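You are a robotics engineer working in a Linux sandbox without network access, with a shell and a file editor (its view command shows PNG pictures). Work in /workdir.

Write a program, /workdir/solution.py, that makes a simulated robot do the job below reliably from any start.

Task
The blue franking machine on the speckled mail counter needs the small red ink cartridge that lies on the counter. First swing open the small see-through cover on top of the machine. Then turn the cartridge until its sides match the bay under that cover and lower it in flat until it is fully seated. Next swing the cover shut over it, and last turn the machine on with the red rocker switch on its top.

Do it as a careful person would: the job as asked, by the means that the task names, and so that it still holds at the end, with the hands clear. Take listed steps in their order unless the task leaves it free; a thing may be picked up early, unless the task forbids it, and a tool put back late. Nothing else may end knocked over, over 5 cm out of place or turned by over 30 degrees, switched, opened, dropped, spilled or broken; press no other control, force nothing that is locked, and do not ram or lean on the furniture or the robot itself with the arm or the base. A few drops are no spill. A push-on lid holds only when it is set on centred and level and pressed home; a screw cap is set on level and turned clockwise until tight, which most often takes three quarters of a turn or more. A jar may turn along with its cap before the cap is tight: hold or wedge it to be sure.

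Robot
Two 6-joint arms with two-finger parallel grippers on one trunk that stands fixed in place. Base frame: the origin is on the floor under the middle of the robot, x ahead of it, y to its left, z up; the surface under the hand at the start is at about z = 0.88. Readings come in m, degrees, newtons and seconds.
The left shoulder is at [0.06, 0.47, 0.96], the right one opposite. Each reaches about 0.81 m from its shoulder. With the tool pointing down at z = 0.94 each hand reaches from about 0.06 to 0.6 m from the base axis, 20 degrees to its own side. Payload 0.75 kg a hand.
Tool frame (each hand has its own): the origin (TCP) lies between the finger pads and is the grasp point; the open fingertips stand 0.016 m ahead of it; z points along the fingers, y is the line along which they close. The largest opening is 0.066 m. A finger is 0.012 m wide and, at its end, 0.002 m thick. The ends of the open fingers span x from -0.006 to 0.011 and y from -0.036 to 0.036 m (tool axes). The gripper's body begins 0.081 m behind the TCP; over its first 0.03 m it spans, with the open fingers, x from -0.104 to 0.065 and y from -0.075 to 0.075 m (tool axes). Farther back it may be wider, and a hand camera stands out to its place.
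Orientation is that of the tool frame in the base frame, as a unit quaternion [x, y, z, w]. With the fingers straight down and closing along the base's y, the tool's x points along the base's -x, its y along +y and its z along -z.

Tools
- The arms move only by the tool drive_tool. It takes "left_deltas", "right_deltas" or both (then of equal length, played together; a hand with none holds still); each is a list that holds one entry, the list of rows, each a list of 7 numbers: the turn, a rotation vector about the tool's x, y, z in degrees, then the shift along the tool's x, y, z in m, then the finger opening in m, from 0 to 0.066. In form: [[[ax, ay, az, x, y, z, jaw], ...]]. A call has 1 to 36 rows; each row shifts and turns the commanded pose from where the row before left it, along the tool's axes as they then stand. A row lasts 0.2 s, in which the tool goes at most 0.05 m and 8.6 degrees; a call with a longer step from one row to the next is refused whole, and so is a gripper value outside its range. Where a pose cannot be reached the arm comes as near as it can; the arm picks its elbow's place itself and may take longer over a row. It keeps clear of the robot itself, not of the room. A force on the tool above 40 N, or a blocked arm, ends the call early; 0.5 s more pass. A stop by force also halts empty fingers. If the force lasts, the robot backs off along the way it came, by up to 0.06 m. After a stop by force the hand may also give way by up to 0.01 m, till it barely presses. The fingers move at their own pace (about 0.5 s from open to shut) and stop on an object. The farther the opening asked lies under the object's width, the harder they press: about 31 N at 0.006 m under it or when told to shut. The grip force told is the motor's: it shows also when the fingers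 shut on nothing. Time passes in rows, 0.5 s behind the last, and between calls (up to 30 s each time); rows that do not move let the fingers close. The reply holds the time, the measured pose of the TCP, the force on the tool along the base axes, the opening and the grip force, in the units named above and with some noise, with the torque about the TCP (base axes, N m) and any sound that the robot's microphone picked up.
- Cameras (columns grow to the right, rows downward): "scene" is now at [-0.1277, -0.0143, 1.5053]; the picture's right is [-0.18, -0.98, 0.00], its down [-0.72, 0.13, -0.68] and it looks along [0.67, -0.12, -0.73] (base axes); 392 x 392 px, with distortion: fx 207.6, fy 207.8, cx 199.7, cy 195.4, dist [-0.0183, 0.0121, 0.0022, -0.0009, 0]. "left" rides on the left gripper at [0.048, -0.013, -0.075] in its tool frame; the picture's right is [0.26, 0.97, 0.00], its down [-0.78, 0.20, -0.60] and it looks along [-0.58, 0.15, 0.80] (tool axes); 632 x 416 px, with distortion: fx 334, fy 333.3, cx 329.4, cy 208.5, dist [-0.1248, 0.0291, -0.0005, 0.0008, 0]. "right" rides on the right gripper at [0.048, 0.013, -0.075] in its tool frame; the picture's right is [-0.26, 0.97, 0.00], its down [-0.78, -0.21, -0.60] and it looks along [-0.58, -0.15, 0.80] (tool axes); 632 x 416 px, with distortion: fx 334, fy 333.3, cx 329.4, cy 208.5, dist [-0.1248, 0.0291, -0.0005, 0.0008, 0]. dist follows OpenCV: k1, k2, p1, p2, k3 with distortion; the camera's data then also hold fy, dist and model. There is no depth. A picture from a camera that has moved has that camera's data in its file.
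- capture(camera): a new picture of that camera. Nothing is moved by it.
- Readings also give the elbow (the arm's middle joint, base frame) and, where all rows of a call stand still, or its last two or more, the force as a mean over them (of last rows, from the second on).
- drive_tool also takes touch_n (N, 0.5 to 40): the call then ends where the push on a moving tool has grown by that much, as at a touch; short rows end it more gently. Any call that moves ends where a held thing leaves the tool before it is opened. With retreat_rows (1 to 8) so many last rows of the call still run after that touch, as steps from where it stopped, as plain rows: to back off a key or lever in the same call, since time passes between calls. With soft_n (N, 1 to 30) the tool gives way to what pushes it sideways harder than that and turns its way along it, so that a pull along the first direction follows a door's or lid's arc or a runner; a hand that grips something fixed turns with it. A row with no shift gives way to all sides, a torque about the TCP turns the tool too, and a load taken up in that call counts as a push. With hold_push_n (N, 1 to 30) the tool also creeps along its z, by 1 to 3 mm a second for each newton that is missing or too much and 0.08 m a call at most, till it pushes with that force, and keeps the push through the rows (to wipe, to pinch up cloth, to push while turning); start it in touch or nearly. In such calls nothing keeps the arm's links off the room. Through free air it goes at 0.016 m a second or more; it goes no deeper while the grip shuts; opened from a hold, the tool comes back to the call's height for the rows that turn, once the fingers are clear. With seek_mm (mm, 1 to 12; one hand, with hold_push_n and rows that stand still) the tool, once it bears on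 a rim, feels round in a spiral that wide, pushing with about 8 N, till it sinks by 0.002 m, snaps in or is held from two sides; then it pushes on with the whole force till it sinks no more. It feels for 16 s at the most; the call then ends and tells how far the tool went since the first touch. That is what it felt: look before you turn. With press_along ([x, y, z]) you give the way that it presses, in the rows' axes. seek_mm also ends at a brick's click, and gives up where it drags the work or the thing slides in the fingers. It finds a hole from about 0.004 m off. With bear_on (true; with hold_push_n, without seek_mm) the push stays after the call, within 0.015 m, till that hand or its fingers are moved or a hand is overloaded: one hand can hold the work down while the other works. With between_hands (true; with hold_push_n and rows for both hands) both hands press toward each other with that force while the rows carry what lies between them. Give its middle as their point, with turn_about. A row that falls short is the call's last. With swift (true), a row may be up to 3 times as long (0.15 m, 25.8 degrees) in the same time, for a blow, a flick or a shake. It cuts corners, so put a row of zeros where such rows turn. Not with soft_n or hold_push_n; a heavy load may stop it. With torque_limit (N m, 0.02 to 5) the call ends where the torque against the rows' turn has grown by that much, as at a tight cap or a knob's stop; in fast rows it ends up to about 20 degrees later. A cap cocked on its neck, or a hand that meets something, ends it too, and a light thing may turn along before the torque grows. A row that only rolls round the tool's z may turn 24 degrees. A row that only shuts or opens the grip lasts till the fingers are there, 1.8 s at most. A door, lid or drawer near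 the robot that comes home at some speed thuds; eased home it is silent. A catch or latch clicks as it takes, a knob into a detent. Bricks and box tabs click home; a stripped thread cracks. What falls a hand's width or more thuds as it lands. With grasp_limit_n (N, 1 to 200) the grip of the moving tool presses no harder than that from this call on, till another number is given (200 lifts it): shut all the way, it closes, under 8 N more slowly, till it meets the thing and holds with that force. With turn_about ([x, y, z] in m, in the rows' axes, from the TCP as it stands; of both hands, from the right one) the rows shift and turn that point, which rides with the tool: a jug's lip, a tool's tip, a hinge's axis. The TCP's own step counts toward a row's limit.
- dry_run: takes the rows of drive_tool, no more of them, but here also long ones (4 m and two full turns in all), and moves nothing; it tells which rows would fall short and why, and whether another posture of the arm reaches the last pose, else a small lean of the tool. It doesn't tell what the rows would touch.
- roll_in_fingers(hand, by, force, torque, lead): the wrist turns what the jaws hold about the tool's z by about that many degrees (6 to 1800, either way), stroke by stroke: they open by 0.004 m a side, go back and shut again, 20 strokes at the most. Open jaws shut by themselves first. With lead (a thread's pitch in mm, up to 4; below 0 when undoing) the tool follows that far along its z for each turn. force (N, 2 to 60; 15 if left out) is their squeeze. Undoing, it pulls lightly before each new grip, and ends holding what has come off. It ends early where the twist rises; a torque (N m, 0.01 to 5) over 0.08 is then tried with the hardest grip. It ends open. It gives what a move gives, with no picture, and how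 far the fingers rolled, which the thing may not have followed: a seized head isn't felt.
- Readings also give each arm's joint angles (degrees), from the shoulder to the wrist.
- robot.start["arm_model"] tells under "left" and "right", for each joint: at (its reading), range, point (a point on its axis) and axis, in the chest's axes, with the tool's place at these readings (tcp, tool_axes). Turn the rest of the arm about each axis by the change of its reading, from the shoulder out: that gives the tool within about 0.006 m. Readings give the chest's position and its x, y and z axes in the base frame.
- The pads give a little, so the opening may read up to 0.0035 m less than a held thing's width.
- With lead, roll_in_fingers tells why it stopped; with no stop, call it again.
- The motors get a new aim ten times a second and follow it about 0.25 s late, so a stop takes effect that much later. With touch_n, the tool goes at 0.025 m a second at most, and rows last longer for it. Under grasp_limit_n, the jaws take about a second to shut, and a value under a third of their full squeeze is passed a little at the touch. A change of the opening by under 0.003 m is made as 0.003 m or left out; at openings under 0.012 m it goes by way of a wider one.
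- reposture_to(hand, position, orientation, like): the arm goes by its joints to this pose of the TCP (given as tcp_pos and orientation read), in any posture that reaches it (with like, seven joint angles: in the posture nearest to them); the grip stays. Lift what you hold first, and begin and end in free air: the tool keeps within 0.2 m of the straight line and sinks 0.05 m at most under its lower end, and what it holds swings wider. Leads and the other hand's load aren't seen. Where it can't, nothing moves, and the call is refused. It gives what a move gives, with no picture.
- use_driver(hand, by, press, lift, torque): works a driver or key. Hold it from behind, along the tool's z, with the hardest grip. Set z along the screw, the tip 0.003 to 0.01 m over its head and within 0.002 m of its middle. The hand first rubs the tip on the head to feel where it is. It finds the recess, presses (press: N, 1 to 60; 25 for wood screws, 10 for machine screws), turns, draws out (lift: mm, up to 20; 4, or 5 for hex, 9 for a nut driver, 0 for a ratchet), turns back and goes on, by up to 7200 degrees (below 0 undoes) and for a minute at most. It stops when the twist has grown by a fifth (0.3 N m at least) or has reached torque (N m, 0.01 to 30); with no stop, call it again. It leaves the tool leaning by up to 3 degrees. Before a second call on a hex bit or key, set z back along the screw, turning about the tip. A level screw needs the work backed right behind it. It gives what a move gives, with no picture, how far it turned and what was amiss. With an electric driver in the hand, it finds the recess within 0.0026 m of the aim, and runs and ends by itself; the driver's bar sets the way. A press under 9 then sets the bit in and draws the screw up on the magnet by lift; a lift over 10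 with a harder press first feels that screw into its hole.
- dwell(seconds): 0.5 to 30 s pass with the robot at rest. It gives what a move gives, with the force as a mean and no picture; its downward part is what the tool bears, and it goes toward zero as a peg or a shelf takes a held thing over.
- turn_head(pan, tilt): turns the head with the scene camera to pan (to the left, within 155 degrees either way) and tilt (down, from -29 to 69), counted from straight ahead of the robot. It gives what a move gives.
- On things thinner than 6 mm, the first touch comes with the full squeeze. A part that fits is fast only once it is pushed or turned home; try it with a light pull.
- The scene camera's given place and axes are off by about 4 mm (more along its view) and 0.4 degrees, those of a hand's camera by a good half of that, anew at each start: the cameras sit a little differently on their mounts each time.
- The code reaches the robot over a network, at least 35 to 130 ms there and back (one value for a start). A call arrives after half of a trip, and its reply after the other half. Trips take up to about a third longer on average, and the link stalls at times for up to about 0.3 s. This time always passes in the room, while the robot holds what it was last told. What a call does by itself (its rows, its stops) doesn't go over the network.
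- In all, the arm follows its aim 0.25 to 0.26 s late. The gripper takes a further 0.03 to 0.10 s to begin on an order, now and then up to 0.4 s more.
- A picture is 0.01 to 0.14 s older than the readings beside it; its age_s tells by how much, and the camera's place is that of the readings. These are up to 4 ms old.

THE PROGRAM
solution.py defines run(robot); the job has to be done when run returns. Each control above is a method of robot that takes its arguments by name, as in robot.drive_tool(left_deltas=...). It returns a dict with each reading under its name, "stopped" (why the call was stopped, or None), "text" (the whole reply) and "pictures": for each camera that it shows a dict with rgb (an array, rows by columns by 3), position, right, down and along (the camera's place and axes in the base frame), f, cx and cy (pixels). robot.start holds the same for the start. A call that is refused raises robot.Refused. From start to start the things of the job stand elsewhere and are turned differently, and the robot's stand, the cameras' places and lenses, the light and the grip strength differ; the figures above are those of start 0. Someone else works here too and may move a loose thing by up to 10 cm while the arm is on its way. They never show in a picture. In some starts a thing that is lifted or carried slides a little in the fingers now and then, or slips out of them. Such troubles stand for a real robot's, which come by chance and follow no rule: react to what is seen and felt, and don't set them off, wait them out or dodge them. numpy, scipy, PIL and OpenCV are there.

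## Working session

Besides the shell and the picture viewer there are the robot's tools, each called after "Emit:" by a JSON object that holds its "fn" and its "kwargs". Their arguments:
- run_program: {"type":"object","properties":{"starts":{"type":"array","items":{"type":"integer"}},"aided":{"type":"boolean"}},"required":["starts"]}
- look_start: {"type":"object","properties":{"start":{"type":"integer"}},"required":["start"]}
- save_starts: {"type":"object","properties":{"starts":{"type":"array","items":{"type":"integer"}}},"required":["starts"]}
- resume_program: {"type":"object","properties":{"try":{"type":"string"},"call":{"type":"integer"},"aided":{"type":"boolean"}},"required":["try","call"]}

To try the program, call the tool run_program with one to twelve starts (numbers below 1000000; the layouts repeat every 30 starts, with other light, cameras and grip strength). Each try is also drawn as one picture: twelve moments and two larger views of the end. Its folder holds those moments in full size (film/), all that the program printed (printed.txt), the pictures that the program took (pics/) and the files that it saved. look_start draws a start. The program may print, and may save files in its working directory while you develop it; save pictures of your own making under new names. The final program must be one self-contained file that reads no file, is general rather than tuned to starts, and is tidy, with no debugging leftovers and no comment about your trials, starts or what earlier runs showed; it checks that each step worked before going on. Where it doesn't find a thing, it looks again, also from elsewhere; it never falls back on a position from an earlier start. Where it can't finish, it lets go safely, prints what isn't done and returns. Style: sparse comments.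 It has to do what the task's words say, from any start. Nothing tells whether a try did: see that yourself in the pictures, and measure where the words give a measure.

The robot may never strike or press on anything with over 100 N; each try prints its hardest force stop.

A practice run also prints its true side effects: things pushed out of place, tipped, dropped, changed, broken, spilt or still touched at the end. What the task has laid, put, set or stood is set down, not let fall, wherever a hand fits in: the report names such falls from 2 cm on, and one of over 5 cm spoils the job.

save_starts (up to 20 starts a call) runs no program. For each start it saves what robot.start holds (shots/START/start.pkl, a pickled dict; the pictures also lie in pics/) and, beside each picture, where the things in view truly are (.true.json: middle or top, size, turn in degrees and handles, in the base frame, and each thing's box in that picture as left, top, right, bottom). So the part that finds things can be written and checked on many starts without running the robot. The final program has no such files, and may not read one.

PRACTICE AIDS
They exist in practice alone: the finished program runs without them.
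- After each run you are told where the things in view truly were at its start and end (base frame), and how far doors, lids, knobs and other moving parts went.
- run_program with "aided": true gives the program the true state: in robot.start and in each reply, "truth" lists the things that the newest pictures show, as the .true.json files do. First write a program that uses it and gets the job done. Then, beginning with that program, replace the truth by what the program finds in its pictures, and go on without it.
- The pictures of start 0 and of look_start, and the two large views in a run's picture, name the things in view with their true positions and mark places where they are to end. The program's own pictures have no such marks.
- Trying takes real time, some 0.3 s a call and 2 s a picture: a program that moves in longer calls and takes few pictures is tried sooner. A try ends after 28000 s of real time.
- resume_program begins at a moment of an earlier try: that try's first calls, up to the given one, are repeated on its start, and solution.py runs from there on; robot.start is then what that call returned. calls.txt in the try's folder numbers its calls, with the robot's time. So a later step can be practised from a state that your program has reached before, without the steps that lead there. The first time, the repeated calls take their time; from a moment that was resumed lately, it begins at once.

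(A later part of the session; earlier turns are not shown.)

Emit:
{"fn": "run_program", "kwargs": {"starts": [64,69,71,72,74,77,79,80,82,83,84,86], "aided": true}}

```text
start 64: the program ran to its end; ended at 141 s after 75 calls; force stops 0; side effects: none; picture: runs/013_start64/film.png
truly, at the start (base frame, m): franker ink cover middle [0.552, -0.18, 1.058], turned to -0.0 degrees (shut 0.0, open 100.0); franker ink cartridge middle [0.331, 0.113, 0.896], turned 111.0 degrees; franker ink bay top [0.556, -0.18, 1.019], turned -90.0 degrees; tax notice middle [0.4, -0.45, 0.88], its own corners [[0.257, -0.347, 0.881], [0.264, -0.563, 0.881], [0.543, -0.553, 0.88], [0.536, -0.338, 0.88]], 100% lying open; franking machine refill key middle [0.444, -0.22, 0.991], slid to -0.0 (shut 0.0, open 0.002); franking machine priority key middle [0.444, -0.17, 0.991], slid to -0.0 (shut 0.0, open 0.002); outgoing post tray middle [0.38, -0.76, 0.905], turned -90.0 degrees; annual accounts middle [0.53, -0.76, 0.998], turned -90.0 degrees; franking machine large key middle [0.444, -0.125, 0.991], slid to -0.0 (shut 0.0, open 0.002); audit report middle [0.572, -0.76, 0.998], turned -90.0 degrees; franking machine letter key middle [0.444, -0.08, 0.991], slid to -0.0 (shut 0.0, open 0.002)
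truly, at the end (base frame, m): franker ink cover middle [0.551, -0.18, 1.058], turned to -0.0 degrees (shut 0.0, open 100.0); franker ink cartridge middle [0.554, -0.18, 1.036], turned 91.0 degrees; franker ink bay top [0.555, -0.18, 1.019], turned -90.0 degrees; tax notice middle [0.4, -0.45, 0.88], its own corners [[0.257, -0.347, 0.881], [0.264, -0.563, 0.881], [0.543, -0.553, 0.88], [0.536, -0.338, 0.88]], 100% lying open; franking machine refill key middle [0.444, -0.22, 0.991], slid to -0.0 (shut 0.0, open 0.002); franking machine priority key middle [0.444, -0.17, 0.991], slid to -0.0 (shut 0.0, open 0.002); outgoing post tray middle [0.38, -0.76, 0.905], turned -90.0 degrees; annual accounts middle [0.53, -0.76, 0.998], turned -90.0 degrees; franking machine large key middle [0.444, -0.125, 0.991], slid to -0.0 (shut 0.0, open 0.002); audit report middle [0.572, -0.76, 0.998], turned -90.0 degrees
truly, parts that move: franker ink cover turns from 0 (shut) to 100 (open) degrees: -0 at the start, -0 to 100 on the way, -0 at the end; franking machine refill key slides from 0 (shut) to 2 (open) mm: -0 at the start, -0 to -0 on the way, -0 at the end; franking machine priority key slides from 0 (shut) to 2 (open) mm: -0 at the start, -0 to -0 on the way, -0 at the end; franking machine large key slides from 0 (shut) to 2 (open) mm: -0 at the start, -0 to -0 on the way, -0 at the end; franking machine letter key slides from 0 (shut) to 2 (open) mm: -0 at the start, -0 to -0 on the way, -0 at the end; second mail drawer slides from 0 (shut) to 390 (open) mm: 0 at the start, 0 to 0 on the way, 0 at the end; franking machine power switch turns from -12 (shut) to 12 (open) degrees: -12 at the start, -12 to 12 on the way, 12 at the end; franking machine zero key slides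 from 0 (shut) to 2 (open) mm: -0 at the start, -0 to -0 on the way, -0 at the end

start 69: the program ran to its end; ended at 201 s after 102 calls; force stops 0; side effects: none; picture: runs/013_start69/film.png
truly, at the start (base frame, m): franker ink cover middle [0.552, -0.08, 1.058], turned to -0.0 degrees (shut 0.0, open 100.0); franker ink cartridge middle [0.303, 0.111, 0.896], turned 64.0 degrees; franker ink bay top [0.555, -0.08, 1.019], turned -90.0 degrees; tax notice middle [0.4, -0.35, 0.88], its own corners [[0.257, -0.247, 0.881], [0.264, -0.463, 0.881], [0.543, -0.453, 0.88], [0.536, -0.237, 0.88]], 100% lying open; outgoing post tray middle [0.38, -0.66, 0.905], turned -90.0 degrees; annual accounts middle [0.53, -0.66, 0.998], turned -90.0 degrees; audit report middle [0.572, -0.66, 0.998], turned -90.0 degrees; report cooling rack middle [0.56, -0.66, 0.935], turned -90.0 degrees; franking machine refill key middle [0.444, -0.12, 0.991], slid to -0.0 (shut 0.0, open 0.002)
truly, at the end (base frame, m): franker ink cover middle [0.551, -0.08, 1.058], turned to -0.0 degrees (shut 0.0, open 100.0); franker ink cartridge middle [0.553, -0.079, 1.036], turned -89.0 degrees; franker ink bay top [0.555, -0.08, 1.019], turned -90.0 degrees; franking machine power switch middle [0.571, 0.05, 1.018], turned to 11.9 degrees (shut -12.0, open 12.0); tax notice middle [0.4, -0.35, 0.88], its own corners [[0.257, -0.247, 0.881], [0.264, -0.463, 0.881], [0.543, -0.453, 0.88], [0.536, -0.237, 0.88]], 100% lying open; outgoing post tray middle [0.38, -0.66, 0.905], turned -90.0 degrees; annual accounts middle [0.53, -0.66, 0.998], turned -90.0 degrees; audit report middle [0.572, -0.66, 0.998], turned -90.0 degrees; report cooling rack middle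 [0.56, -0.66, 0.935], turned -90.0 degrees; franking machine refill key middle [0.444, -0.12, 0.991], slid to -0.0 (shut 0.0, open 0.002)
truly, parts that move: franker ink cover turns from 0 (shut) to 100 (open) degrees: -0 at the start, -0 to 100 on the way, -0 at the end; franking machine refill key slides from 0 (shut) to 2 (open) mm: -0 at the start, -0 to -0 on the way, -0 at the end; franking machine priority key slides from 0 (shut) to 2 (open) mm: -0 at the start, -0 to -0 on the way, -0 at the end; franking machine large key slides from 0 (shut) to 2 (open) mm: -0 at the start, -0 to -0 on the way, -0 at the end; franking machine letter key slides from 0 (shut) to 2 (open) mm: -0 at the start, -0 to -0 on the way, -0 at the end; second mail drawer slides from 0 (shut) to 390 (open) mm: 0 at the start, 0 to 0 on the way, 0 at the end; franking machine power switch turns from -12 (shut) to 12 (open) degrees: -12 at the start, -12 to 12 on the way, 11.9 at the end; franking machine zero key slides from 0 (shut) to 2 (open) mm: -0 at the start, -0 to -0 on the way, -0 at the end
 23   51 ## TROUBLE the cartridge is not where it was @ pick<restage

start 71: the program ran to its end; ended at 132 s after 66 calls; force stops 0; side effects: none; picture: runs/013_start71/film.png
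truly, at the start (base frame, m): franker ink cartridge middle [0.351, -0.034, 0.896], turned 172.0 degrees; franker ink bay top [0.605, -0.23, 1.019], turned -90.0 degrees; tax notice middle [0.45, -0.5, 0.88], its own corners [[0.307, -0.397, 0.881], [0.315, -0.613, 0.881], [0.593, -0.603, 0.88], [0.586, -0.387, 0.88]], 100% lying open; franking machine refill key middle [0.494, -0.27, 0.991], slid to -0.0 (shut 0.0, open 0.002); franking machine priority key middle [0.494, -0.22, 0.991], slid to -0.0 (shut 0.0, open 0.002); franking machine large key middle [0.494, -0.175, 0.991], slid to -0.0 (shut 0.0, open 0.002); franking machine letter key middle [0.494, -0.13, 0.991], slid to -0.0 (shut 0.0, open 0.002); outgoing post tray middle [0.43, -0.81, 0.905], turned -90.0 degrees; franking machine nine key middle [0.599, -0.172, 1.017], slid to -0.0 (shut 0.0, open 0.002)
truly, at the end (base frame, m): franker ink cover middle [0.602, -0.23, 1.058], turned to -0.0 degrees (shut 0.0, open 100.0); franker ink cartridge middle [0.606, -0.23, 1.036], turned 87.0 degrees; franker ink bay top [0.605, -0.23, 1.019], turned -90.0 degrees; tax notice middle [0.45, -0.5, 0.88], its own corners [[0.307, -0.397, 0.881], [0.315, -0.613, 0.881], [0.593, -0.603, 0.88], [0.586, -0.387, 0.88]], 100% lying open; franking machine refill key middle [0.494, -0.27, 0.991], slid to -0.0 (shut 0.0, open 0.002); franking machine priority key middle [0.494, -0.22, 0.991], slid to -0.0 (shut 0.0, open 0.002); franking machine large key middle [0.494, -0.175, 0.991], slid to -0.0 (shut 0.0, open 0.002); franking machine letter key middle [0.494, -0.13, 0.991], slid to -0.0 (shut 0.0, open 0.002)
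truly, parts that move: franking machine refill key slides from 0 (shut) to 2 (open) mm: -0 at the start, -0 to -0 on the way, -0 at the end; franking machine priority key slides from 0 (shut) to 2 (open) mm: -0 at the start, -0 to -0 on the way, -0 at the end; franking machine large key slides from 0 (shut) to 2 (open) mm: -0 at the start, -0 to -0 on the way, -0 at the end; franking machine letter key slides from 0 (shut) to 2 (open) mm: -0 at the start, -0 to -0 on the way, -0 at the end; franking machine nine key slides from 0 (shut) to 2 (open) mm: -0 at the start, -0 to -0 on the way, -0 at the end; second mail drawer slides from 0 (shut) to 390 (open) mm: 0 at the start, 0 to 0 on the way, 0 at the end; franker ink cover turns from 0 (shut) to 100 (open) degrees: -0 at the start, -0 to 100 on the way, -0 at the end; franking machine power switch turns from -12 (shut) to 12 (open) degrees: -12 at the start, -12 to 12 on the way, 12 at the end

start 72: the program ran to its end; ended at 157 s after 91 calls; force stops 0; side effects: none; picture: runs/013_start72/film.png
truly, at the start (base frame, m): franker ink cover middle [0.552, -0.28, 1.058], turned to -0.0 degrees (shut 0.0, open 100.0); franker ink cartridge middle [0.328, -0.024, 0.896], turned 1.0 degrees; franker ink bay top [0.555, -0.28, 1.019], turned -90.0 degrees; franking machine refill key middle [0.444, -0.32, 0.991], slid to -0.0 (shut 0.0, open 0.002); franking machine priority key middle [0.444, -0.27, 0.991], slid to -0.0 (shut 0.0, open 0.002); tax notice middle [0.4, -0.55, 0.88], its own corners [[0.257, -0.447, 0.881], [0.264, -0.663, 0.881], [0.543, -0.653, 0.88], [0.536, -0.438, 0.88]], 100% lying open; franking machine large key middle [0.444, -0.225, 0.991], slid to -0.0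 (shut 0.0, open 0.002); franking machine letter key middle [0.444, -0.18, 0.991], slid to -0.0 (shut 0.0, open 0.002); franking machine nine key middle [0.549, -0.222, 1.017], slid to -0.0 (shut 0.0, open 0.002); franking machine six key middle [0.568, -0.222, 1.017], slid to -0.0 (shut 0.0, open 0.002); franking machine middle [0.508, -0.19, 0.968], turned -90.0 degrees; franking machine two key middle [0.587, -0.202, 1.017], slid to -0.0 (shut 0.0, open 0.002)
truly, at the end (base frame, m): franker ink cover middle [0.552, -0.28, 1.058], turned to -0.0 degrees (shut 0.0, open 100.0); franker ink cartridge middle [0.558, -0.282, 1.036], turned -90.0 degrees; franker ink bay top [0.555, -0.28, 1.019], turned -90.0 degrees; franking machine refill key middle [0.444, -0.32, 0.991], slid to -0.0 (shut 0.0, open 0.002); franking machine priority key middle [0.444, -0.27, 0.991], slid to -0.0 (shut 0.0, open 0.002); tax notice middle [0.4, -0.55, 0.88], its own corners [[0.257, -0.447, 0.881], [0.264, -0.663, 0.881], [0.543, -0.653, 0.88], [0.536, -0.438, 0.88]], 100% lying open; franking machine large key middle [0.444, -0.225, 0.991], slid to -0.0 (shut 0.0, open 0.002); franking machine letter key middle [0.444, -0.18, 0.991], slid to -0.0 (shut 0.0, open 0.002); franking machine nine key middle [0.549, -0.222, 1.017], slid to -0.0 (shut 0.0, open 0.002); franking machine six key middle [0.568, -0.222, 1.017], slid to -0.0 (shut 0.0, open 0.002); franking machine middle [0.508, -0.19, 0.968], turned -90.0 degrees; franking machine two key middle [0.587, -0.202, 1.017], slid to -0.0 (shut 0.0, open 0.002)
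truly, parts that move: franker ink cover turns from 0 (shut) to 100 (open) degrees: -0 at the start, -0 to 100 on the way, -0 at the end; franking machine refill key slides from 0 (shut) to 2 (open) mm: -0 at the start, -0 to -0 on the way, -0 at the end; franking machine priority key slides from 0 (shut) to 2 (open) mm: -0 at the start, -0 to -0 on the way, -0 at the end; franking machine large key slides from 0 (shut) to 2 (open) mm: -0 at the start, -0 to -0 on the way, -0 at the end; franking machine letter key slides from 0 (shut) to 2 (open) mm: -0 at the start, -0 to -0 on the way, -0 at the end; franking machine nine key slides from 0 (shut) to 2 (open) mm: -0 at the start, -0 to -0 on the way, -0 at the end; franking machine six key slides from 0 (shut) to 2 (open) mm: -0 at the start, -0 to -0 on the way, -0 at the end; franking machine two key slides from 0 (shut) to 2 (open) mm: -0 at the start, -0 to -0 on the way, -0 at the end

start 74: the program ran to its end; ended at 160 s after 89 calls; force stops 0; side effects: none; picture: runs/013_start74/film.png
truly, at the start (base frame, m): franker ink cartridge middle [0.393, 0.059, 0.896], turned -163.0 degrees; franker ink bay top [0.606, -0.23, 1.019], turned -90.0 degrees; tax notice middle [0.45, -0.5, 0.88], its own corners [[0.307, -0.397, 0.881], [0.315, -0.613, 0.881], [0.593, -0.603, 0.88], [0.586, -0.387, 0.88]], 100% lying open; franking machine refill key middle [0.494, -0.27, 0.991], slid to -0.0 (shut 0.0, open 0.002); franking machine priority key middle [0.494, -0.22, 0.991], slid to -0.0 (shut 0.0, open 0.002); franking machine large key middle [0.494, -0.175, 0.991], slid to -0.0 (shut 0.0, open 0.002); franking machine letter key middle [0.494, -0.13, 0.991], slid to -0.0 (shut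 0.0, open 0.002)
truly, at the end (base frame, m): franker ink cartridge middle [0.606, -0.231, 1.036], turned 90.0 degrees; franker ink bay top [0.606, -0.23, 1.019], turned -90.0 degrees; tax notice middle [0.45, -0.5, 0.88], its own corners [[0.307, -0.397, 0.881], [0.315, -0.613, 0.881], [0.593, -0.603, 0.88], [0.586, -0.387, 0.88]], 100% lying open; franking machine refill key middle [0.494, -0.27, 0.991], slid to -0.0 (shut 0.0, open 0.002); franking machine priority key middle [0.494, -0.22, 0.991], slid to -0.0 (shut 0.0, open 0.002); franking machine large key middle [0.494, -0.175, 0.991], slid to -0.0 (shut 0.0, open 0.002); franking machine letter key middle [0.494, -0.13, 0.991], slid to -0.0 (shut 0.0, open 0.002)
truly, parts that move: franking machine refill key slides from 0 (shut) to 2 (open) mm: -0 at the start, -0 to -0 on the way, -0 at the end; franking machine priority key slides from 0 (shut) to 2 (open) mm: -0 at the start, -0 to -0 on the way, -0 at the end; franking machine large key slides from 0 (shut) to 2 (open) mm: -0 at the start, -0 to -0 on the way, -0 at the end; franking machine letter key slides from 0 (shut) to 2 (open) mm: -0 at the start, -0 to -0 on the way, -0 at the end; franker ink cover turns from 0 (shut) to 100 (open) degrees: -0 at the start, -0 to 100 on the way, -0 at the end; second mail drawer slides from 0 (shut) to 390 (open) mm: 0 at the start, 0 to 0 on the way, 0 at the end; franking machine power switch turns from -12 (shut) to 12 (open) degrees: -12 at the start, -12 to 12 on the way, 11.9 at the end; franking machine zero key slides from 0 (shut) to 2 (open) mm: -0 at the start, -0 to -0 on the way, -0 at the end

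start 77: the program ran to its end; ended at 149 s after 75 calls; force stops 0; side effects: none; picture: runs/013_start77/film.png
truly, at the start (base frame, m): franker ink cartridge middle [0.282, 0.177, 0.896], turned -180.0 degrees; franker ink bay top [0.556, -0.18, 1.019], turned -90.0 degrees; tax notice middle [0.4, -0.45, 0.88], its own corners [[0.257, -0.347, 0.881], [0.265, -0.563, 0.881], [0.543, -0.553, 0.88], [0.536, -0.337, 0.88]], 100% lying open; franking machine refill key middle [0.444, -0.22, 0.991], slid to -0.0 (shut 0.0, open 0.002); franking machine priority key middle [0.444, -0.17, 0.991], slid to -0.0 (shut 0.0, open 0.002); outgoing post tray middle [0.38, -0.76, 0.905], turned -90.0 degrees; annual accounts middle [0.53, -0.76, 0.998], turned -90.0 degrees; franking machine large key middle [0.444, -0.125, 0.991], slid to -0.0 (shut 0.0, open 0.002); audit report middle [0.572, -0.76, 0.998], turned -90.0 degrees; franking machine letter key middle [0.444, -0.08, 0.991], slid to -0.0 (shut 0.0, open 0.002)
truly, at the end (base frame, m): franker ink cover middle [0.552, -0.18, 1.058], turned to -0.0 degrees (shut 0.0, open 100.0); franker ink cartridge middle [0.557, -0.181, 1.036], turned 91.0 degrees; franker ink bay top [0.556, -0.18, 1.019], turned -90.0 degrees; tax notice middle [0.4, -0.45, 0.88], its own corners [[0.257, -0.347, 0.881], [0.265, -0.563, 0.881], [0.543, -0.553, 0.88], [0.536, -0.337, 0.88]], 100% lying open; franking machine refill key middle [0.444, -0.22, 0.991], slid to -0.0 (shut 0.0, open 0.002); franking machine priority key middle [0.444, -0.17, 0.991], slid to -0.0 (shut 0.0, open 0.002); outgoing post tray middle [0.38, -0.76, 0.905], turned -90.0 degrees; annual accounts middle [0.53, -0.76,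 0.998], turned -90.0 degrees; franking machine large key middle [0.444, -0.125, 0.991], slid to -0.0 (shut 0.0, open 0.002); audit report middle [0.572, -0.76, 0.998], turned -90.0 degrees
truly, parts that move: franking machine refill key slides from 0 (shut) to 2 (open) mm: -0 at the start, -0 to -0 on the way, -0 at the end; franking machine priority key slides from 0 (shut) to 2 (open) mm: -0 at the start, -0 to -0 on the way, -0 at the end; franking machine large key slides from 0 (shut) to 2 (open) mm: -0 at the start, -0 to -0 on the way, -0 at the end; franking machine letter key slides from 0 (shut) to 2 (open) mm: -0 at the start, -0 to -0 on the way, -0 at the end; second mail drawer slides from 0 (shut) to 390 (open) mm: 0 at the start, 0 to 0 on the way, 0 at the end; franker ink cover turns from 0 (shut) to 100 (open) degrees: -0 at the start, -0 to 100 on the way, -0 at the end; franking machine power switch turns from -12 (shut) to 12 (open) degrees: -12 at the start, -12 to 12 on the way, 12 at the end; franking machine zero key slides from 0 (shut) to 2 (open) mm: -0 at the start, -0 to -0 on the way, -0 at the end

start 79: the program ran to its end; ended at 155 s after 79 calls; force stops 0; side effects: none; picture: runs/013_start79/film.png
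truly, at the start (base frame, m): franker ink cartridge middle [0.304, 0.149, 0.896], turned -52.0 degrees; franker ink bay top [0.556, -0.08, 1.019], turned -90.0 degrees; tax notice middle [0.4, -0.35, 0.88], its own corners [[0.257, -0.247, 0.881], [0.264, -0.463, 0.881], [0.543, -0.453, 0.88], [0.536, -0.238, 0.88]], 100% lying open; outgoing post tray middle [0.38, -0.66, 0.905], turned -90.0 degrees; annual accounts middle [0.53, -0.66, 0.998], turned -90.0 degrees; audit report middle [0.572, -0.66, 0.998], turned -90.0 degrees; report cooling rack middle [0.56, -0.66, 0.935], turned -90.0 degrees; franking machine refill key middle [0.444, -0.12, 0.991], slid to -0.0 (shut 0.0, open 0.002)
truly, at the end (base frame, m): franker ink cover middle [0.551, -0.08, 1.058], turned to -0.0 degrees (shut 0.0, open 100.0); franker ink cartridge middle [0.556, -0.079, 1.036], turned -89.0 degrees; franker ink bay top [0.555, -0.08, 1.019], turned -90.0 degrees; tax notice middle [0.4, -0.35, 0.88], its own corners [[0.257, -0.247, 0.881], [0.264, -0.463, 0.881], [0.543, -0.453, 0.88], [0.536, -0.238, 0.88]], 100% lying open; outgoing post tray middle [0.38, -0.66, 0.905], turned -90.0 degrees; annual accounts middle [0.53, -0.66, 0.998], turned -90.0 degrees; audit report middle [0.572, -0.66, 0.998], turned -90.0 degrees; report cooling rack middle [0.56, -0.66, 0.935], turned -90.0 degrees; franking machine refill key middle [0.444, -0.12, 0.991], slid to -0.0 (shut 0.0, open 0.002)
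truly, parts that move: franking machine refill key slides from 0 (shut) to 2 (open) mm: -0 at the start, -0 to -0 on the way, -0 at the end; franking machine priority key slides from 0 (shut) to 2 (open) mm: -0 at the start, -0 to -0 on the way, -0 at the end; franking machine large key slides from 0 (shut) to 2 (open) mm: -0 at the start, -0 to -0 on the way, -0 at the end; franking machine letter key slides from 0 (shut) to 2 (open) mm: -0 at the start, -0 to -0 on the way, -0 at the end; second mail drawer slides from 0 (shut) to 390 (open) mm: 0 at the start, 0 to 0 on the way, 0 at the end; franker ink cover turns from 0 (shut) to 100 (open) degrees: -0 at the start, -0 to 100 on the way, -0 at the end; franking machine power switch turns from -12 (shut) to 12 (open) degrees: -12 at the start, -12 to 12 on the way, 12 at the end; franking machine zero key slides from 0 (shut) to 2 (open) mm: -0 at the start, -0 to -0 on the way, -0 at the end

start 80: the program ran to its end; ended at 141 s after 77 calls; force stops 0; side effects: none; picture: runs/013_start80/film.png
truly, at the start (base frame, m): franker ink cover middle [0.552, -0.18, 1.058], turned to -0.0 degrees (shut 0.0, open 100.0); franker ink cartridge middle [0.325, 0.085, 0.896], turned -31.0 degrees; franker ink bay top [0.555, -0.18, 1.019], turned -90.0 degrees; tax notice middle [0.4, -0.45, 0.88], its own corners [[0.257, -0.347, 0.881], [0.264, -0.563, 0.881], [0.543, -0.553, 0.88], [0.536, -0.338, 0.88]], 100% lying open; franking machine refill key middle [0.444, -0.22, 0.991], slid to -0.0 (shut 0.0, open 0.002); franking machine priority key middle [0.444, -0.17, 0.991], slid to -0.0 (shut 0.0, open 0.002); outgoing post tray middle [0.38, -0.76, 0.905], turned -90.0 degrees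; annual accounts middle [0.53, -0.76, 0.998], turned -90.0 degrees; franking machine large key middle [0.444, -0.125, 0.991], slid to -0.0 (shut 0.0, open 0.002); audit report middle [0.572, -0.76, 0.998], turned -90.0 degrees; franking machine letter key middle [0.444, -0.08, 0.991], slid to -0.0 (shut 0.0, open 0.002)
truly, at the end (base frame, m): franker ink cover middle [0.551, -0.18, 1.058], turned to -0.0 degrees (shut 0.0, open 100.0); franker ink cartridge middle [0.557, -0.181, 1.036], turned -88.0 degrees; franker ink bay top [0.555, -0.18, 1.019], turned -90.0 degrees; tax notice middle [0.4, -0.45, 0.88], its own corners [[0.257, -0.347, 0.881], [0.264, -0.563, 0.881], [0.543, -0.553, 0.88], [0.536, -0.338, 0.88]], 100% lying open; franking machine refill key middle [0.444, -0.22, 0.991], slid to -0.0 (shut 0.0, open 0.002); franking machine priority key middle [0.444, -0.17, 0.991], slid to -0.0 (shut 0.0, open 0.002); outgoing post tray middle [0.38, -0.76, 0.905], turned -90.0 degrees; annual accounts middle [0.53, -0.76, 0.998], turned -90.0 degrees; franking machine large key middle [0.444, -0.125, 0.991], slid to -0.0 (shut 0.0, open 0.002); audit report middle [0.572, -0.76, 0.998], turned -90.0 degrees
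truly, parts that move: franker ink cover turns from 0 (shut) to 100 (open) degrees: -0 at the start, -0 to 100 on the way, -0 at the end; franking machine refill key slides from 0 (shut) to 2 (open) mm: -0 at the start, -0 to -0 on the way, -0 at the end; franking machine priority key slides from 0 (shut) to 2 (open) mm: -0 at the start, -0 to -0 on the way, -0 at the end; franking machine large key slides from 0 (shut) to 2 (open) mm: -0 at the start, -0 to -0 on the way, -0 at the end; franking machine letter key slides from 0 (shut) to 2 (open) mm: -0 at the start, -0 to -0 on the way, -0 at the end; second mail drawer slides from 0 (shut) to 390 (open) mm: 0 at the start, 0 to 0 on the way, 0 at the end; franking machine power switch turns from -12 (shut) to 12 (open) degrees: -12 at the start, -12 to 12 on the way, 11.9 at the end; franking machine zero key slides from 0 (shut) to 2 (open) mm: -0 at the start, -0 to -0 on the way, -0 at the end

start 82: the program ran to its end; ended at 136 s after 79 calls; force stops 0; side effects: none; picture: runs/013_start82/film.png
truly, at the start (base frame, m): franker ink cover middle [0.601, -0.23, 1.058], turned to -0.0 degrees (shut 0.0, open 100.0); franker ink cartridge middle [0.334, 0.069, 0.896], turned -53.0 degrees; franker ink bay top [0.605, -0.23, 1.019], turned -90.0 degrees; tax notice middle [0.45, -0.5, 0.88], its own corners [[0.307, -0.397, 0.881], [0.315, -0.613, 0.881], [0.593, -0.603, 0.88], [0.586, -0.387, 0.88]], 100% lying open; franking machine refill key middle [0.494, -0.27, 0.991], slid to -0.0 (shut 0.0, open 0.002); franking machine priority key middle [0.494, -0.22, 0.991], slid to -0.0 (shut 0.0, open 0.002); franking machine large key middle [0.494, -0.175, 0.991], slid to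 -0.0 (shut 0.0, open 0.002); franking machine letter key middle [0.494, -0.13, 0.991], slid to -0.0 (shut 0.0, open 0.002); outgoing post tray middle [0.43, -0.81, 0.905], turned -90.0 degrees
truly, at the end (base frame, m): franker ink cover middle [0.601, -0.23, 1.058], turned to -0.0 degrees (shut 0.0, open 100.0); franker ink cartridge middle [0.607, -0.23, 1.036], turned -90.0 degrees; franker ink bay top [0.605, -0.23, 1.019], turned -90.0 degrees; tax notice middle [0.45, -0.5, 0.88], its own corners [[0.307, -0.397, 0.881], [0.315, -0.613, 0.881], [0.593, -0.603, 0.88], [0.586, -0.387, 0.88]], 100% lying open; franking machine refill key middle [0.494, -0.27, 0.991], slid to -0.0 (shut 0.0, open 0.002); franking machine priority key middle [0.494, -0.22, 0.991], slid to -0.0 (shut 0.0, open 0.002); franking machine large key middle [0.494, -0.175, 0.991], slid to -0.0 (shut 0.0, open 0.002); franking machine letter key middle [0.494, -0.13, 0.991], slid to -0.0 (shut 0.0, open 0.002)
truly, parts that move: franker ink cover turns from 0 (shut) to 100 (open) degrees: -0 at the start, -0 to 100 on the way, -0 at the end; franking machine refill key slides from 0 (shut) to 2 (open) mm: -0 at the start, -0 to -0 on the way, -0 at the end; franking machine priority key slides from 0 (shut) to 2 (open) mm: -0 at the start, -0 to -0 on the way, -0 at the end; franking machine large key slides from 0 (shut) to 2 (open) mm: -0 at the start, -0 to -0 on the way, -0 at the end; franking machine letter key slides from 0 (shut) to 2 (open) mm: -0 at the start, -0 to -0 on the way, -0 at the end; second mail drawer slides from 0 (shut) to 390 (open) mm: 0 at the start, 0 to 0 on the way, 0 at the end; franking machine power switch turns from -12 (shut) to 12 (open) degrees: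 -12 at the start, -12 to 12 on the way, 12 at the end; franking machine zero key slides from 0 (shut) to 2 (open) mm: -0 at the start, -0 to -0 on the way, -0 at the end

start 83: the program ran to its end; ended at 162 s after 86 calls; force stops 0; side effects: none; picture: runs/013_start83/film.png
truly, at the start (base frame, m): franker ink cover middle [0.552, -0.23, 1.058], turned to -0.0 degrees (shut 0.0, open 100.0); franker ink cartridge middle [0.274, 0.066, 0.896], turned -104.0 degrees; franker ink bay top [0.556, -0.23, 1.019], turned -90.0 degrees; tax notice middle [0.4, -0.5, 0.88], its own corners [[0.257, -0.397, 0.881], [0.264, -0.613, 0.881], [0.543, -0.603, 0.88], [0.536, -0.387, 0.88]], 100% lying open; franking machine refill key middle [0.444, -0.27, 0.991], slid to -0.0 (shut 0.0, open 0.002); franking machine priority key middle [0.444, -0.22, 0.991], slid to -0.0 (shut 0.0, open 0.002); franking machine large key middle [0.444, -0.175, 0.991], slid to -0.0 (shut 0.0, open 0.002); franking machine letter key middle [0.444, -0.13, 0.991], slid to -0.0 (shut 0.0, open 0.002); franking machine middle [0.508, -0.14, 0.968], turned -90.0 degrees; outgoing post tray middle [0.38, -0.81, 0.905], turned -90.0 degrees; annual accounts middle [0.53, -0.81, 0.998], turned -90.0 degrees
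truly, at the end (base frame, m): franker ink cover middle [0.551, -0.23, 1.058], turned to -0.0 degrees (shut 0.0, open 100.0); franker ink cartridge middle [0.555, -0.23, 1.036], turned 91.0 degrees; franker ink bay top [0.555, -0.23, 1.019], turned -90.0 degrees; tax notice middle [0.4, -0.5, 0.88], its own corners [[0.257, -0.397, 0.881], [0.264, -0.613, 0.881], [0.543, -0.603, 0.88], [0.536, -0.387, 0.88]], 100% lying open; franking machine refill key middle [0.444, -0.27, 0.991], slid to -0.0 (shut 0.0, open 0.002); franking machine priority key middle [0.444, -0.22, 0.991], slid to -0.0 (shut 0.0, open 0.002); franking machine large key middle [0.444, -0.175, 0.991], slid to -0.0 (shut 0.0, open 0.002); franking machine letter key middle [0.444, -0.13, 0.991], slid to -0.0 (shut 0.0, open 0.002); franking machine middle [0.508, -0.14, 0.968], turned -90.0 degrees; outgoing post tray middle [0.38, -0.81, 0.905], turned -90.0 degrees; annual accounts middle [0.53, -0.81, 0.998], turned -90.0 degrees
truly, parts that move: franker ink cover turns from 0 (shut) to 100 (open) degrees: -0 at the start, -0 to 100 on the way, -0 at the end; franking machine refill key slides from 0 (shut) to 2 (open) mm: -0 at the start, -0 to -0 on the way, -0 at the end; franking machine priority key slides from 0 (shut) to 2 (open) mm: -0 at the start, -0 to -0 on the way, -0 at the end; franking machine large key slides from 0 (shut) to 2 (open) mm: -0 at the start, -0 to -0 on the way, -0 at the end; franking machine letter key slides from 0 (shut) to 2 (open) mm: -0 at the start, -0 to -0 on the way, -0 at the end; second mail drawer slides from 0 (shut) to 390 (open) mm: 0 at the start, 0 to 0 on the way, 0 at the end; franking machine power switch turns from -12 (shut) to 12 (open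) degrees: -12 at the start, -12 to 12 on the way, 12 at the end; franking machine zero key slides from 0 (shut) to 2 (open) mm: -0 at the start, -0 to -0 on the way, -0 at the end

start 84: the program ran to its end; ended at 170 s after 90 calls; force stops 0; side effects: none; picture: runs/013_start84/film.png
truly, at the start (base frame, m): franker ink cover middle [0.602, -0.23, 1.058], turned to -0.0 degrees (shut 0.0, open 100.0); franker ink cartridge middle [0.354, 0.149, 0.896], turned -130.0 degrees; franker ink bay top [0.606, -0.23, 1.019], turned -90.0 degrees; tax notice middle [0.45, -0.5, 0.88], its own corners [[0.307, -0.397, 0.881], [0.315, -0.613, 0.881], [0.593, -0.603, 0.88], [0.586, -0.387, 0.88]], 100% lying open; franking machine refill key middle [0.494, -0.27, 0.991], slid to -0.0 (shut 0.0, open 0.002); franking machine priority key middle [0.494, -0.22, 0.991], slid to -0.0 (shut 0.0, open 0.002); franking machine large key middle [0.494, -0.175, 0.991], slid to -0.0 (shut 0.0, open 0.002); franking machine letter key middle [0.494, -0.13, 0.991], slid to -0.0 (shut 0.0, open 0.002); outgoing post tray middle [0.43, -0.81, 0.905], turned -90.0 degrees
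truly, at the end (base frame, m): franker ink cover middle [0.602, -0.23, 1.058], turned to -0.0 degrees (shut 0.0, open 100.0); franker ink cartridge middle [0.607, -0.232, 1.036], turned 91.0 degrees; franker ink bay top [0.606, -0.23, 1.019], turned -90.0 degrees; tax notice middle [0.45, -0.5, 0.88], its own corners [[0.307, -0.397, 0.881], [0.315, -0.613, 0.881], [0.593, -0.603, 0.88], [0.586, -0.387, 0.88]], 100% lying open; franking machine refill key middle [0.494, -0.27, 0.991], slid to -0.0 (shut 0.0, open 0.002); franking machine priority key middle [0.494, -0.22, 0.991], slid to -0.0 (shut 0.0, open 0.002); franking machine large key middle [0.494, -0.175, 0.991], slid to -0.0 (shut 0.0, open 0.002); franking machine letter key middle [0.494, -0.13, 0.991], slid to -0.0 (shut 0.0, open 0.002); franking machine nine key middle [0.599, -0.172, 1.017], slid to -0.0 (shut 0.0, open 0.002)
truly, parts that move: franker ink cover turns from 0 (shut) to 100 (open) degrees: -0 at the start, -0 to 100 on the way, -0 at the end; franking machine refill key slides from 0 (shut) to 2 (open) mm: -0 at the start, -0 to -0 on the way, -0 at the end; franking machine priority key slides from 0 (shut) to 2 (open) mm: -0 at the start, -0 to -0 on the way, -0 at the end; franking machine large key slides from 0 (shut) to 2 (open) mm: -0 at the start, -0 to -0 on the way, -0 at the end; franking machine letter key slides from 0 (shut) to 2 (open) mm: -0 at the start, -0 to -0 on the way, -0 at the end; second mail drawer slides from 0 (shut) to 390 (open) mm: 0 at the start, 0 to 0 on the way, 0 at the end; franking machine power switch turns from -12 (shut) to 12 (open) degrees: -12 at the start, -12 to 12 on the way, 12 at the end; franking machine zero key slides from 0 (shut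) to 2 (open) mm: -0 at the start, -0 to -0 on the way, -0 at the end

start 86: the program ran to its end; ended at 162 s after 88 calls; force stops 0; side effects: none; picture: runs/013_start86/film.png
truly, at the start (base frame, m): franker ink cover middle [0.551, -0.18, 1.058], turned to -0.0 degrees (shut 0.0, open 100.0); franker ink cartridge middle [0.329, 0.201, 0.896], turned -100.0 degrees; franker ink bay top [0.555, -0.18, 1.019], turned -90.0 degrees; tax notice middle [0.4, -0.45, 0.88], its own corners [[0.257, -0.347, 0.881], [0.265, -0.563, 0.881], [0.543, -0.553, 0.88], [0.536, -0.337, 0.88]], 100% lying open; franking machine refill key middle [0.444, -0.22, 0.991], slid to -0.0 (shut 0.0, open 0.002); franking machine priority key middle [0.444, -0.17, 0.991], slid to -0.0 (shut 0.0, open 0.002); outgoing post tray middle [0.38, -0.76, 0.905], turned -90.0 degrees; franking machine large key middle [0.444, -0.125, 0.991], slid to -0.0 (shut 0.0, open 0.002); annual accounts middle [0.53, -0.76, 0.998], turned -90.0 degrees; audit report middle [0.572, -0.76, 0.998], turned -90.0 degrees; franking machine letter key middle [0.444, -0.08, 0.991], slid to -0.0 (shut 0.0, open 0.002)
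truly, at the end (base frame, m): franker ink cover middle [0.551, -0.18, 1.058], turned to -0.0 degrees (shut 0.0, open 100.0); franker ink cartridge middle [0.556, -0.179, 1.036], turned -90.0 degrees; franker ink bay top [0.555, -0.18, 1.019], turned -90.0 degrees; tax notice middle [0.4, -0.45, 0.88], its own corners [[0.257, -0.347, 0.881], [0.265, -0.563, 0.881], [0.543, -0.553, 0.88], [0.536, -0.337, 0.88]], 100% lying open; franking machine refill key middle [0.444, -0.22, 0.991], slid to -0.0 (shut 0.0, open 0.002); franking machine priority key middle [0.444, -0.17, 0.991], slid to -0.0 (shut 0.0, open 0.002); outgoing post tray middle [0.38, -0.76, 0.905], turned -90.0 degrees; annual accounts middle [0.53, -0.76, 0.998], turned -90.0 degrees; franking machine large key middle [0.444, -0.125, 0.991], slid to -0.0 (shut 0.0, open 0.002); audit report middle [0.572, -0.76, 0.998], turned -90.0 degrees; franking machine letter key middle [0.444, -0.08, 0.991], slid to -0.0 (shut 0.0, open 0.002)
truly, parts that move: franker ink cover turns from 0 (shut) to 100 (open) degrees: -0 at the start, -0 to 100 on the way, -0 at the end; franking machine refill key slides from 0 (shut) to 2 (open) mm: -0 at the start, -0 to -0 on the way, -0 at the end; franking machine priority key slides from 0 (shut) to 2 (open) mm: -0 at the start, -0 to -0 on the way, -0 at the end; franking machine large key slides from 0 (shut) to 2 (open) mm: -0 at the start, -0 to -0 on the way, -0 at the end; franking machine letter key slides from 0 (shut) to 2 (open) mm: -0 at the start, -0 to -0 on the way, -0 at the end; second mail drawer slides from 0 (shut) to 390 (open) mm: 0 at the start, 0 to 0 on the way, 0 at the end; franking machine power switch turns from -12 (shut) to 12 (open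) degrees: -12 at the start, -12 to 12 on the way, 12 at the end; franking machine zero key slides from 0 (shut) to 2 (open) mm: -0 at the start, -0 to -0 on the way, -0 at the end
```

```bash
cd /workdir/dev; python3 t22.py 13; for d in ../runs/01[23]_*; do echo -n "$(basename $d) "; grep -E " lower$" $d/trace.txt | cut -c22-40 | tr -d '\n'; grep "hold True" $d/trace.txt | tail -1 | cut -c22-52; done; grep -h "push" ../runs/01[23]_*/trace.txt | awk '{print $4}' | sort -n | uniq -c | tr '\n' ' '
```

```text
013.64 shutbare 0.25|bare 0.02 lip 0.02@2.8 off 0.00|seat 1.00 -0.8|lip 0.12@0.5|on 0.71 261 212 194 84 170 236 169
013.69 shutbare 0.24|bare 0.02 lip 0.02@1.0 off 0.00|seat 1.00 -0.7|lip 0.13@0.5|on 0.65 225 209 161 56 164 232 186
013.71 shutbare 0.24|bare 0.03 lip 0.02@1.5 off 0.00|seat 1.00 -0.7|lip 0.13@0.5|on 0.72 262 205 193 121 158 236 172
013.72 shutbare 0.25|bare 0.02 lip 0.01@-1.5 off 0.00|seat 1.00 -0.9|lip 0.13@0.5|on 0.72 253 207 194 74 167 236 155
013.74 shutbare 0.24|bare 0.01 lip 0.02@3.5 off 0.00|seat 1.00 -0.9|lip 0.14@0.5|on 0.71 249 212 195 105 161 240 173
013.77 shutbare 0.24|bare 0.02 lip 0.01@0.2 off 0.00|seat 1.00 -0.6|lip 0.12@0.5|on 0.71 257 204 201 120 162 236 172
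013.79 shutbare 0.23|bare 0.02 lip 0.02@-2.2 off 0.00|seat 1.00 -1.0|lip 0.14@0.8|on 0.65 226 204 145 46 150 201 212
013.80 shutbare 0.25|bare 0.02 lip 0.02@4.5 off 0.00|seat 1.00 -0.4|lip 0.13@0.5|on 0.71 258 205 203 125 160 234 166
013.82 shutbare 0.25|bare 0.01 lip 0.01@3.5 off 0.00|seat 1.00 -0.3|lip 0.12@0.2|on 0.71 262 217 184 73 150 241 171
013.83 shutbare -0.02|bare 0.02 lip 0.02@3.0 off 0.00|seat 1.00 -0.8|lip 0.13@0.5|on 0.71 251 210 190 93 169 238 173
013.84 shutbare 0.24|bare 0.02 lip 0.02@3.0 off 0.00|seat 1.00 -0.6|lip 0.12@0.2|on 0.72 254 203 199 58 156 237 168
013.86 shutbare 0.24|bare 0.02 lip 0.02@2.0 off 0.00|seat 1.00 -0.7|lip 0.12@0.2|on 0.72 253 205 196 59 159 233 173
012_start10 s [ 0.4 -0.2  0.5]  tip [-2.4 -0.9  5.1] pitch 50 
012_start15 s [2.3 0.5 3.8] [0.s [1.5 1.4 4.3] [0. tip [-3.7 -0.4  5.2] pitch 58 
012_start18 s [-0.  -0.5 -1.3]  tip [-2.9 -1.   5.7] pitch 50 
012_start3 s [-0.1 -0.1 -0.8]  tip [-1.5 -1.   4.7] pitch 50 
012_start43 s [-0.1  0.7  2.3] s [0.2 0.  0.6] [ 0 tip [-3.5 -0.7  4.5] pitch 70 
012_start51 s [ 0.5 -1.7  4.4] s [0.6 0.1 0.9] [0. tip [-3.2 -0.8  5.9] pitch 50 
012_start55 s [ 0.6 -1.  -0.6]  tip [-2.9 -1.1  7.1] pitch 56 
012_start8 s [ 1.2 -1.7  3.6] s [ 0.6  0.8 -2.3]  tip [-2.6 -1.3  4.6] pitch 56 
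013_start64 s [-0.6  0.2 -3.9]  tip [-4.  -0.9  3. ] pitch 51 
013_start69 s [-1.6  0.2 -0.5]  tip [-4.2 -0.8  2.9] pitch 56 
013_start71 s [ 0.1  1.5 -0.7]  tip [-4.1 -1.4  5.9] pitch 47 
013_start72 s [1.2 0.4 0.8] [-0 tip [-2.  -0.8  3.7] pitch 50 
013_start74 s [ 1.5 -2.3  1.1]  tip [-4.2 -0.9  4.4] pitch 50 
013_start77 s [-0.4  0.6  0.5]  tip [-4.  -1.   9.5] pitch 47 
013_start79 s [0.5 0.3 2.5] [0.s [ 0.5  0.  -1.3]  tip [-3.2 -0.5  4.4] pitch 58 
013_start80 s [ 0.2 -0.4  4.3] s [ 0.6 -1.   1.4]  tip [-2.3 -1.4  6.5] pitch 46 
013_start82 s [-0.1  2.1  2.6] s [1.3 0.1 0.3] [0. tip [-4.7 -1.2  6.1] pitch 50 
013_start83 s [-1.   0.4 -3.2]  tip [-2.8 -0.9  3.6] pitch 50 
013_start84 s [ 1.6 -1.5 -2.5]  tip [-3.6 -0.9 10.8] pitch 56 
013_start86 s [ 0.5 -0.4  0.1]  tip [-3.4 -1.1  6.1] pitch 52 
      1 -30       1 -24       1 -18       6 -13       1 -9      20 -8       7 -5      20 10       5 15 
```

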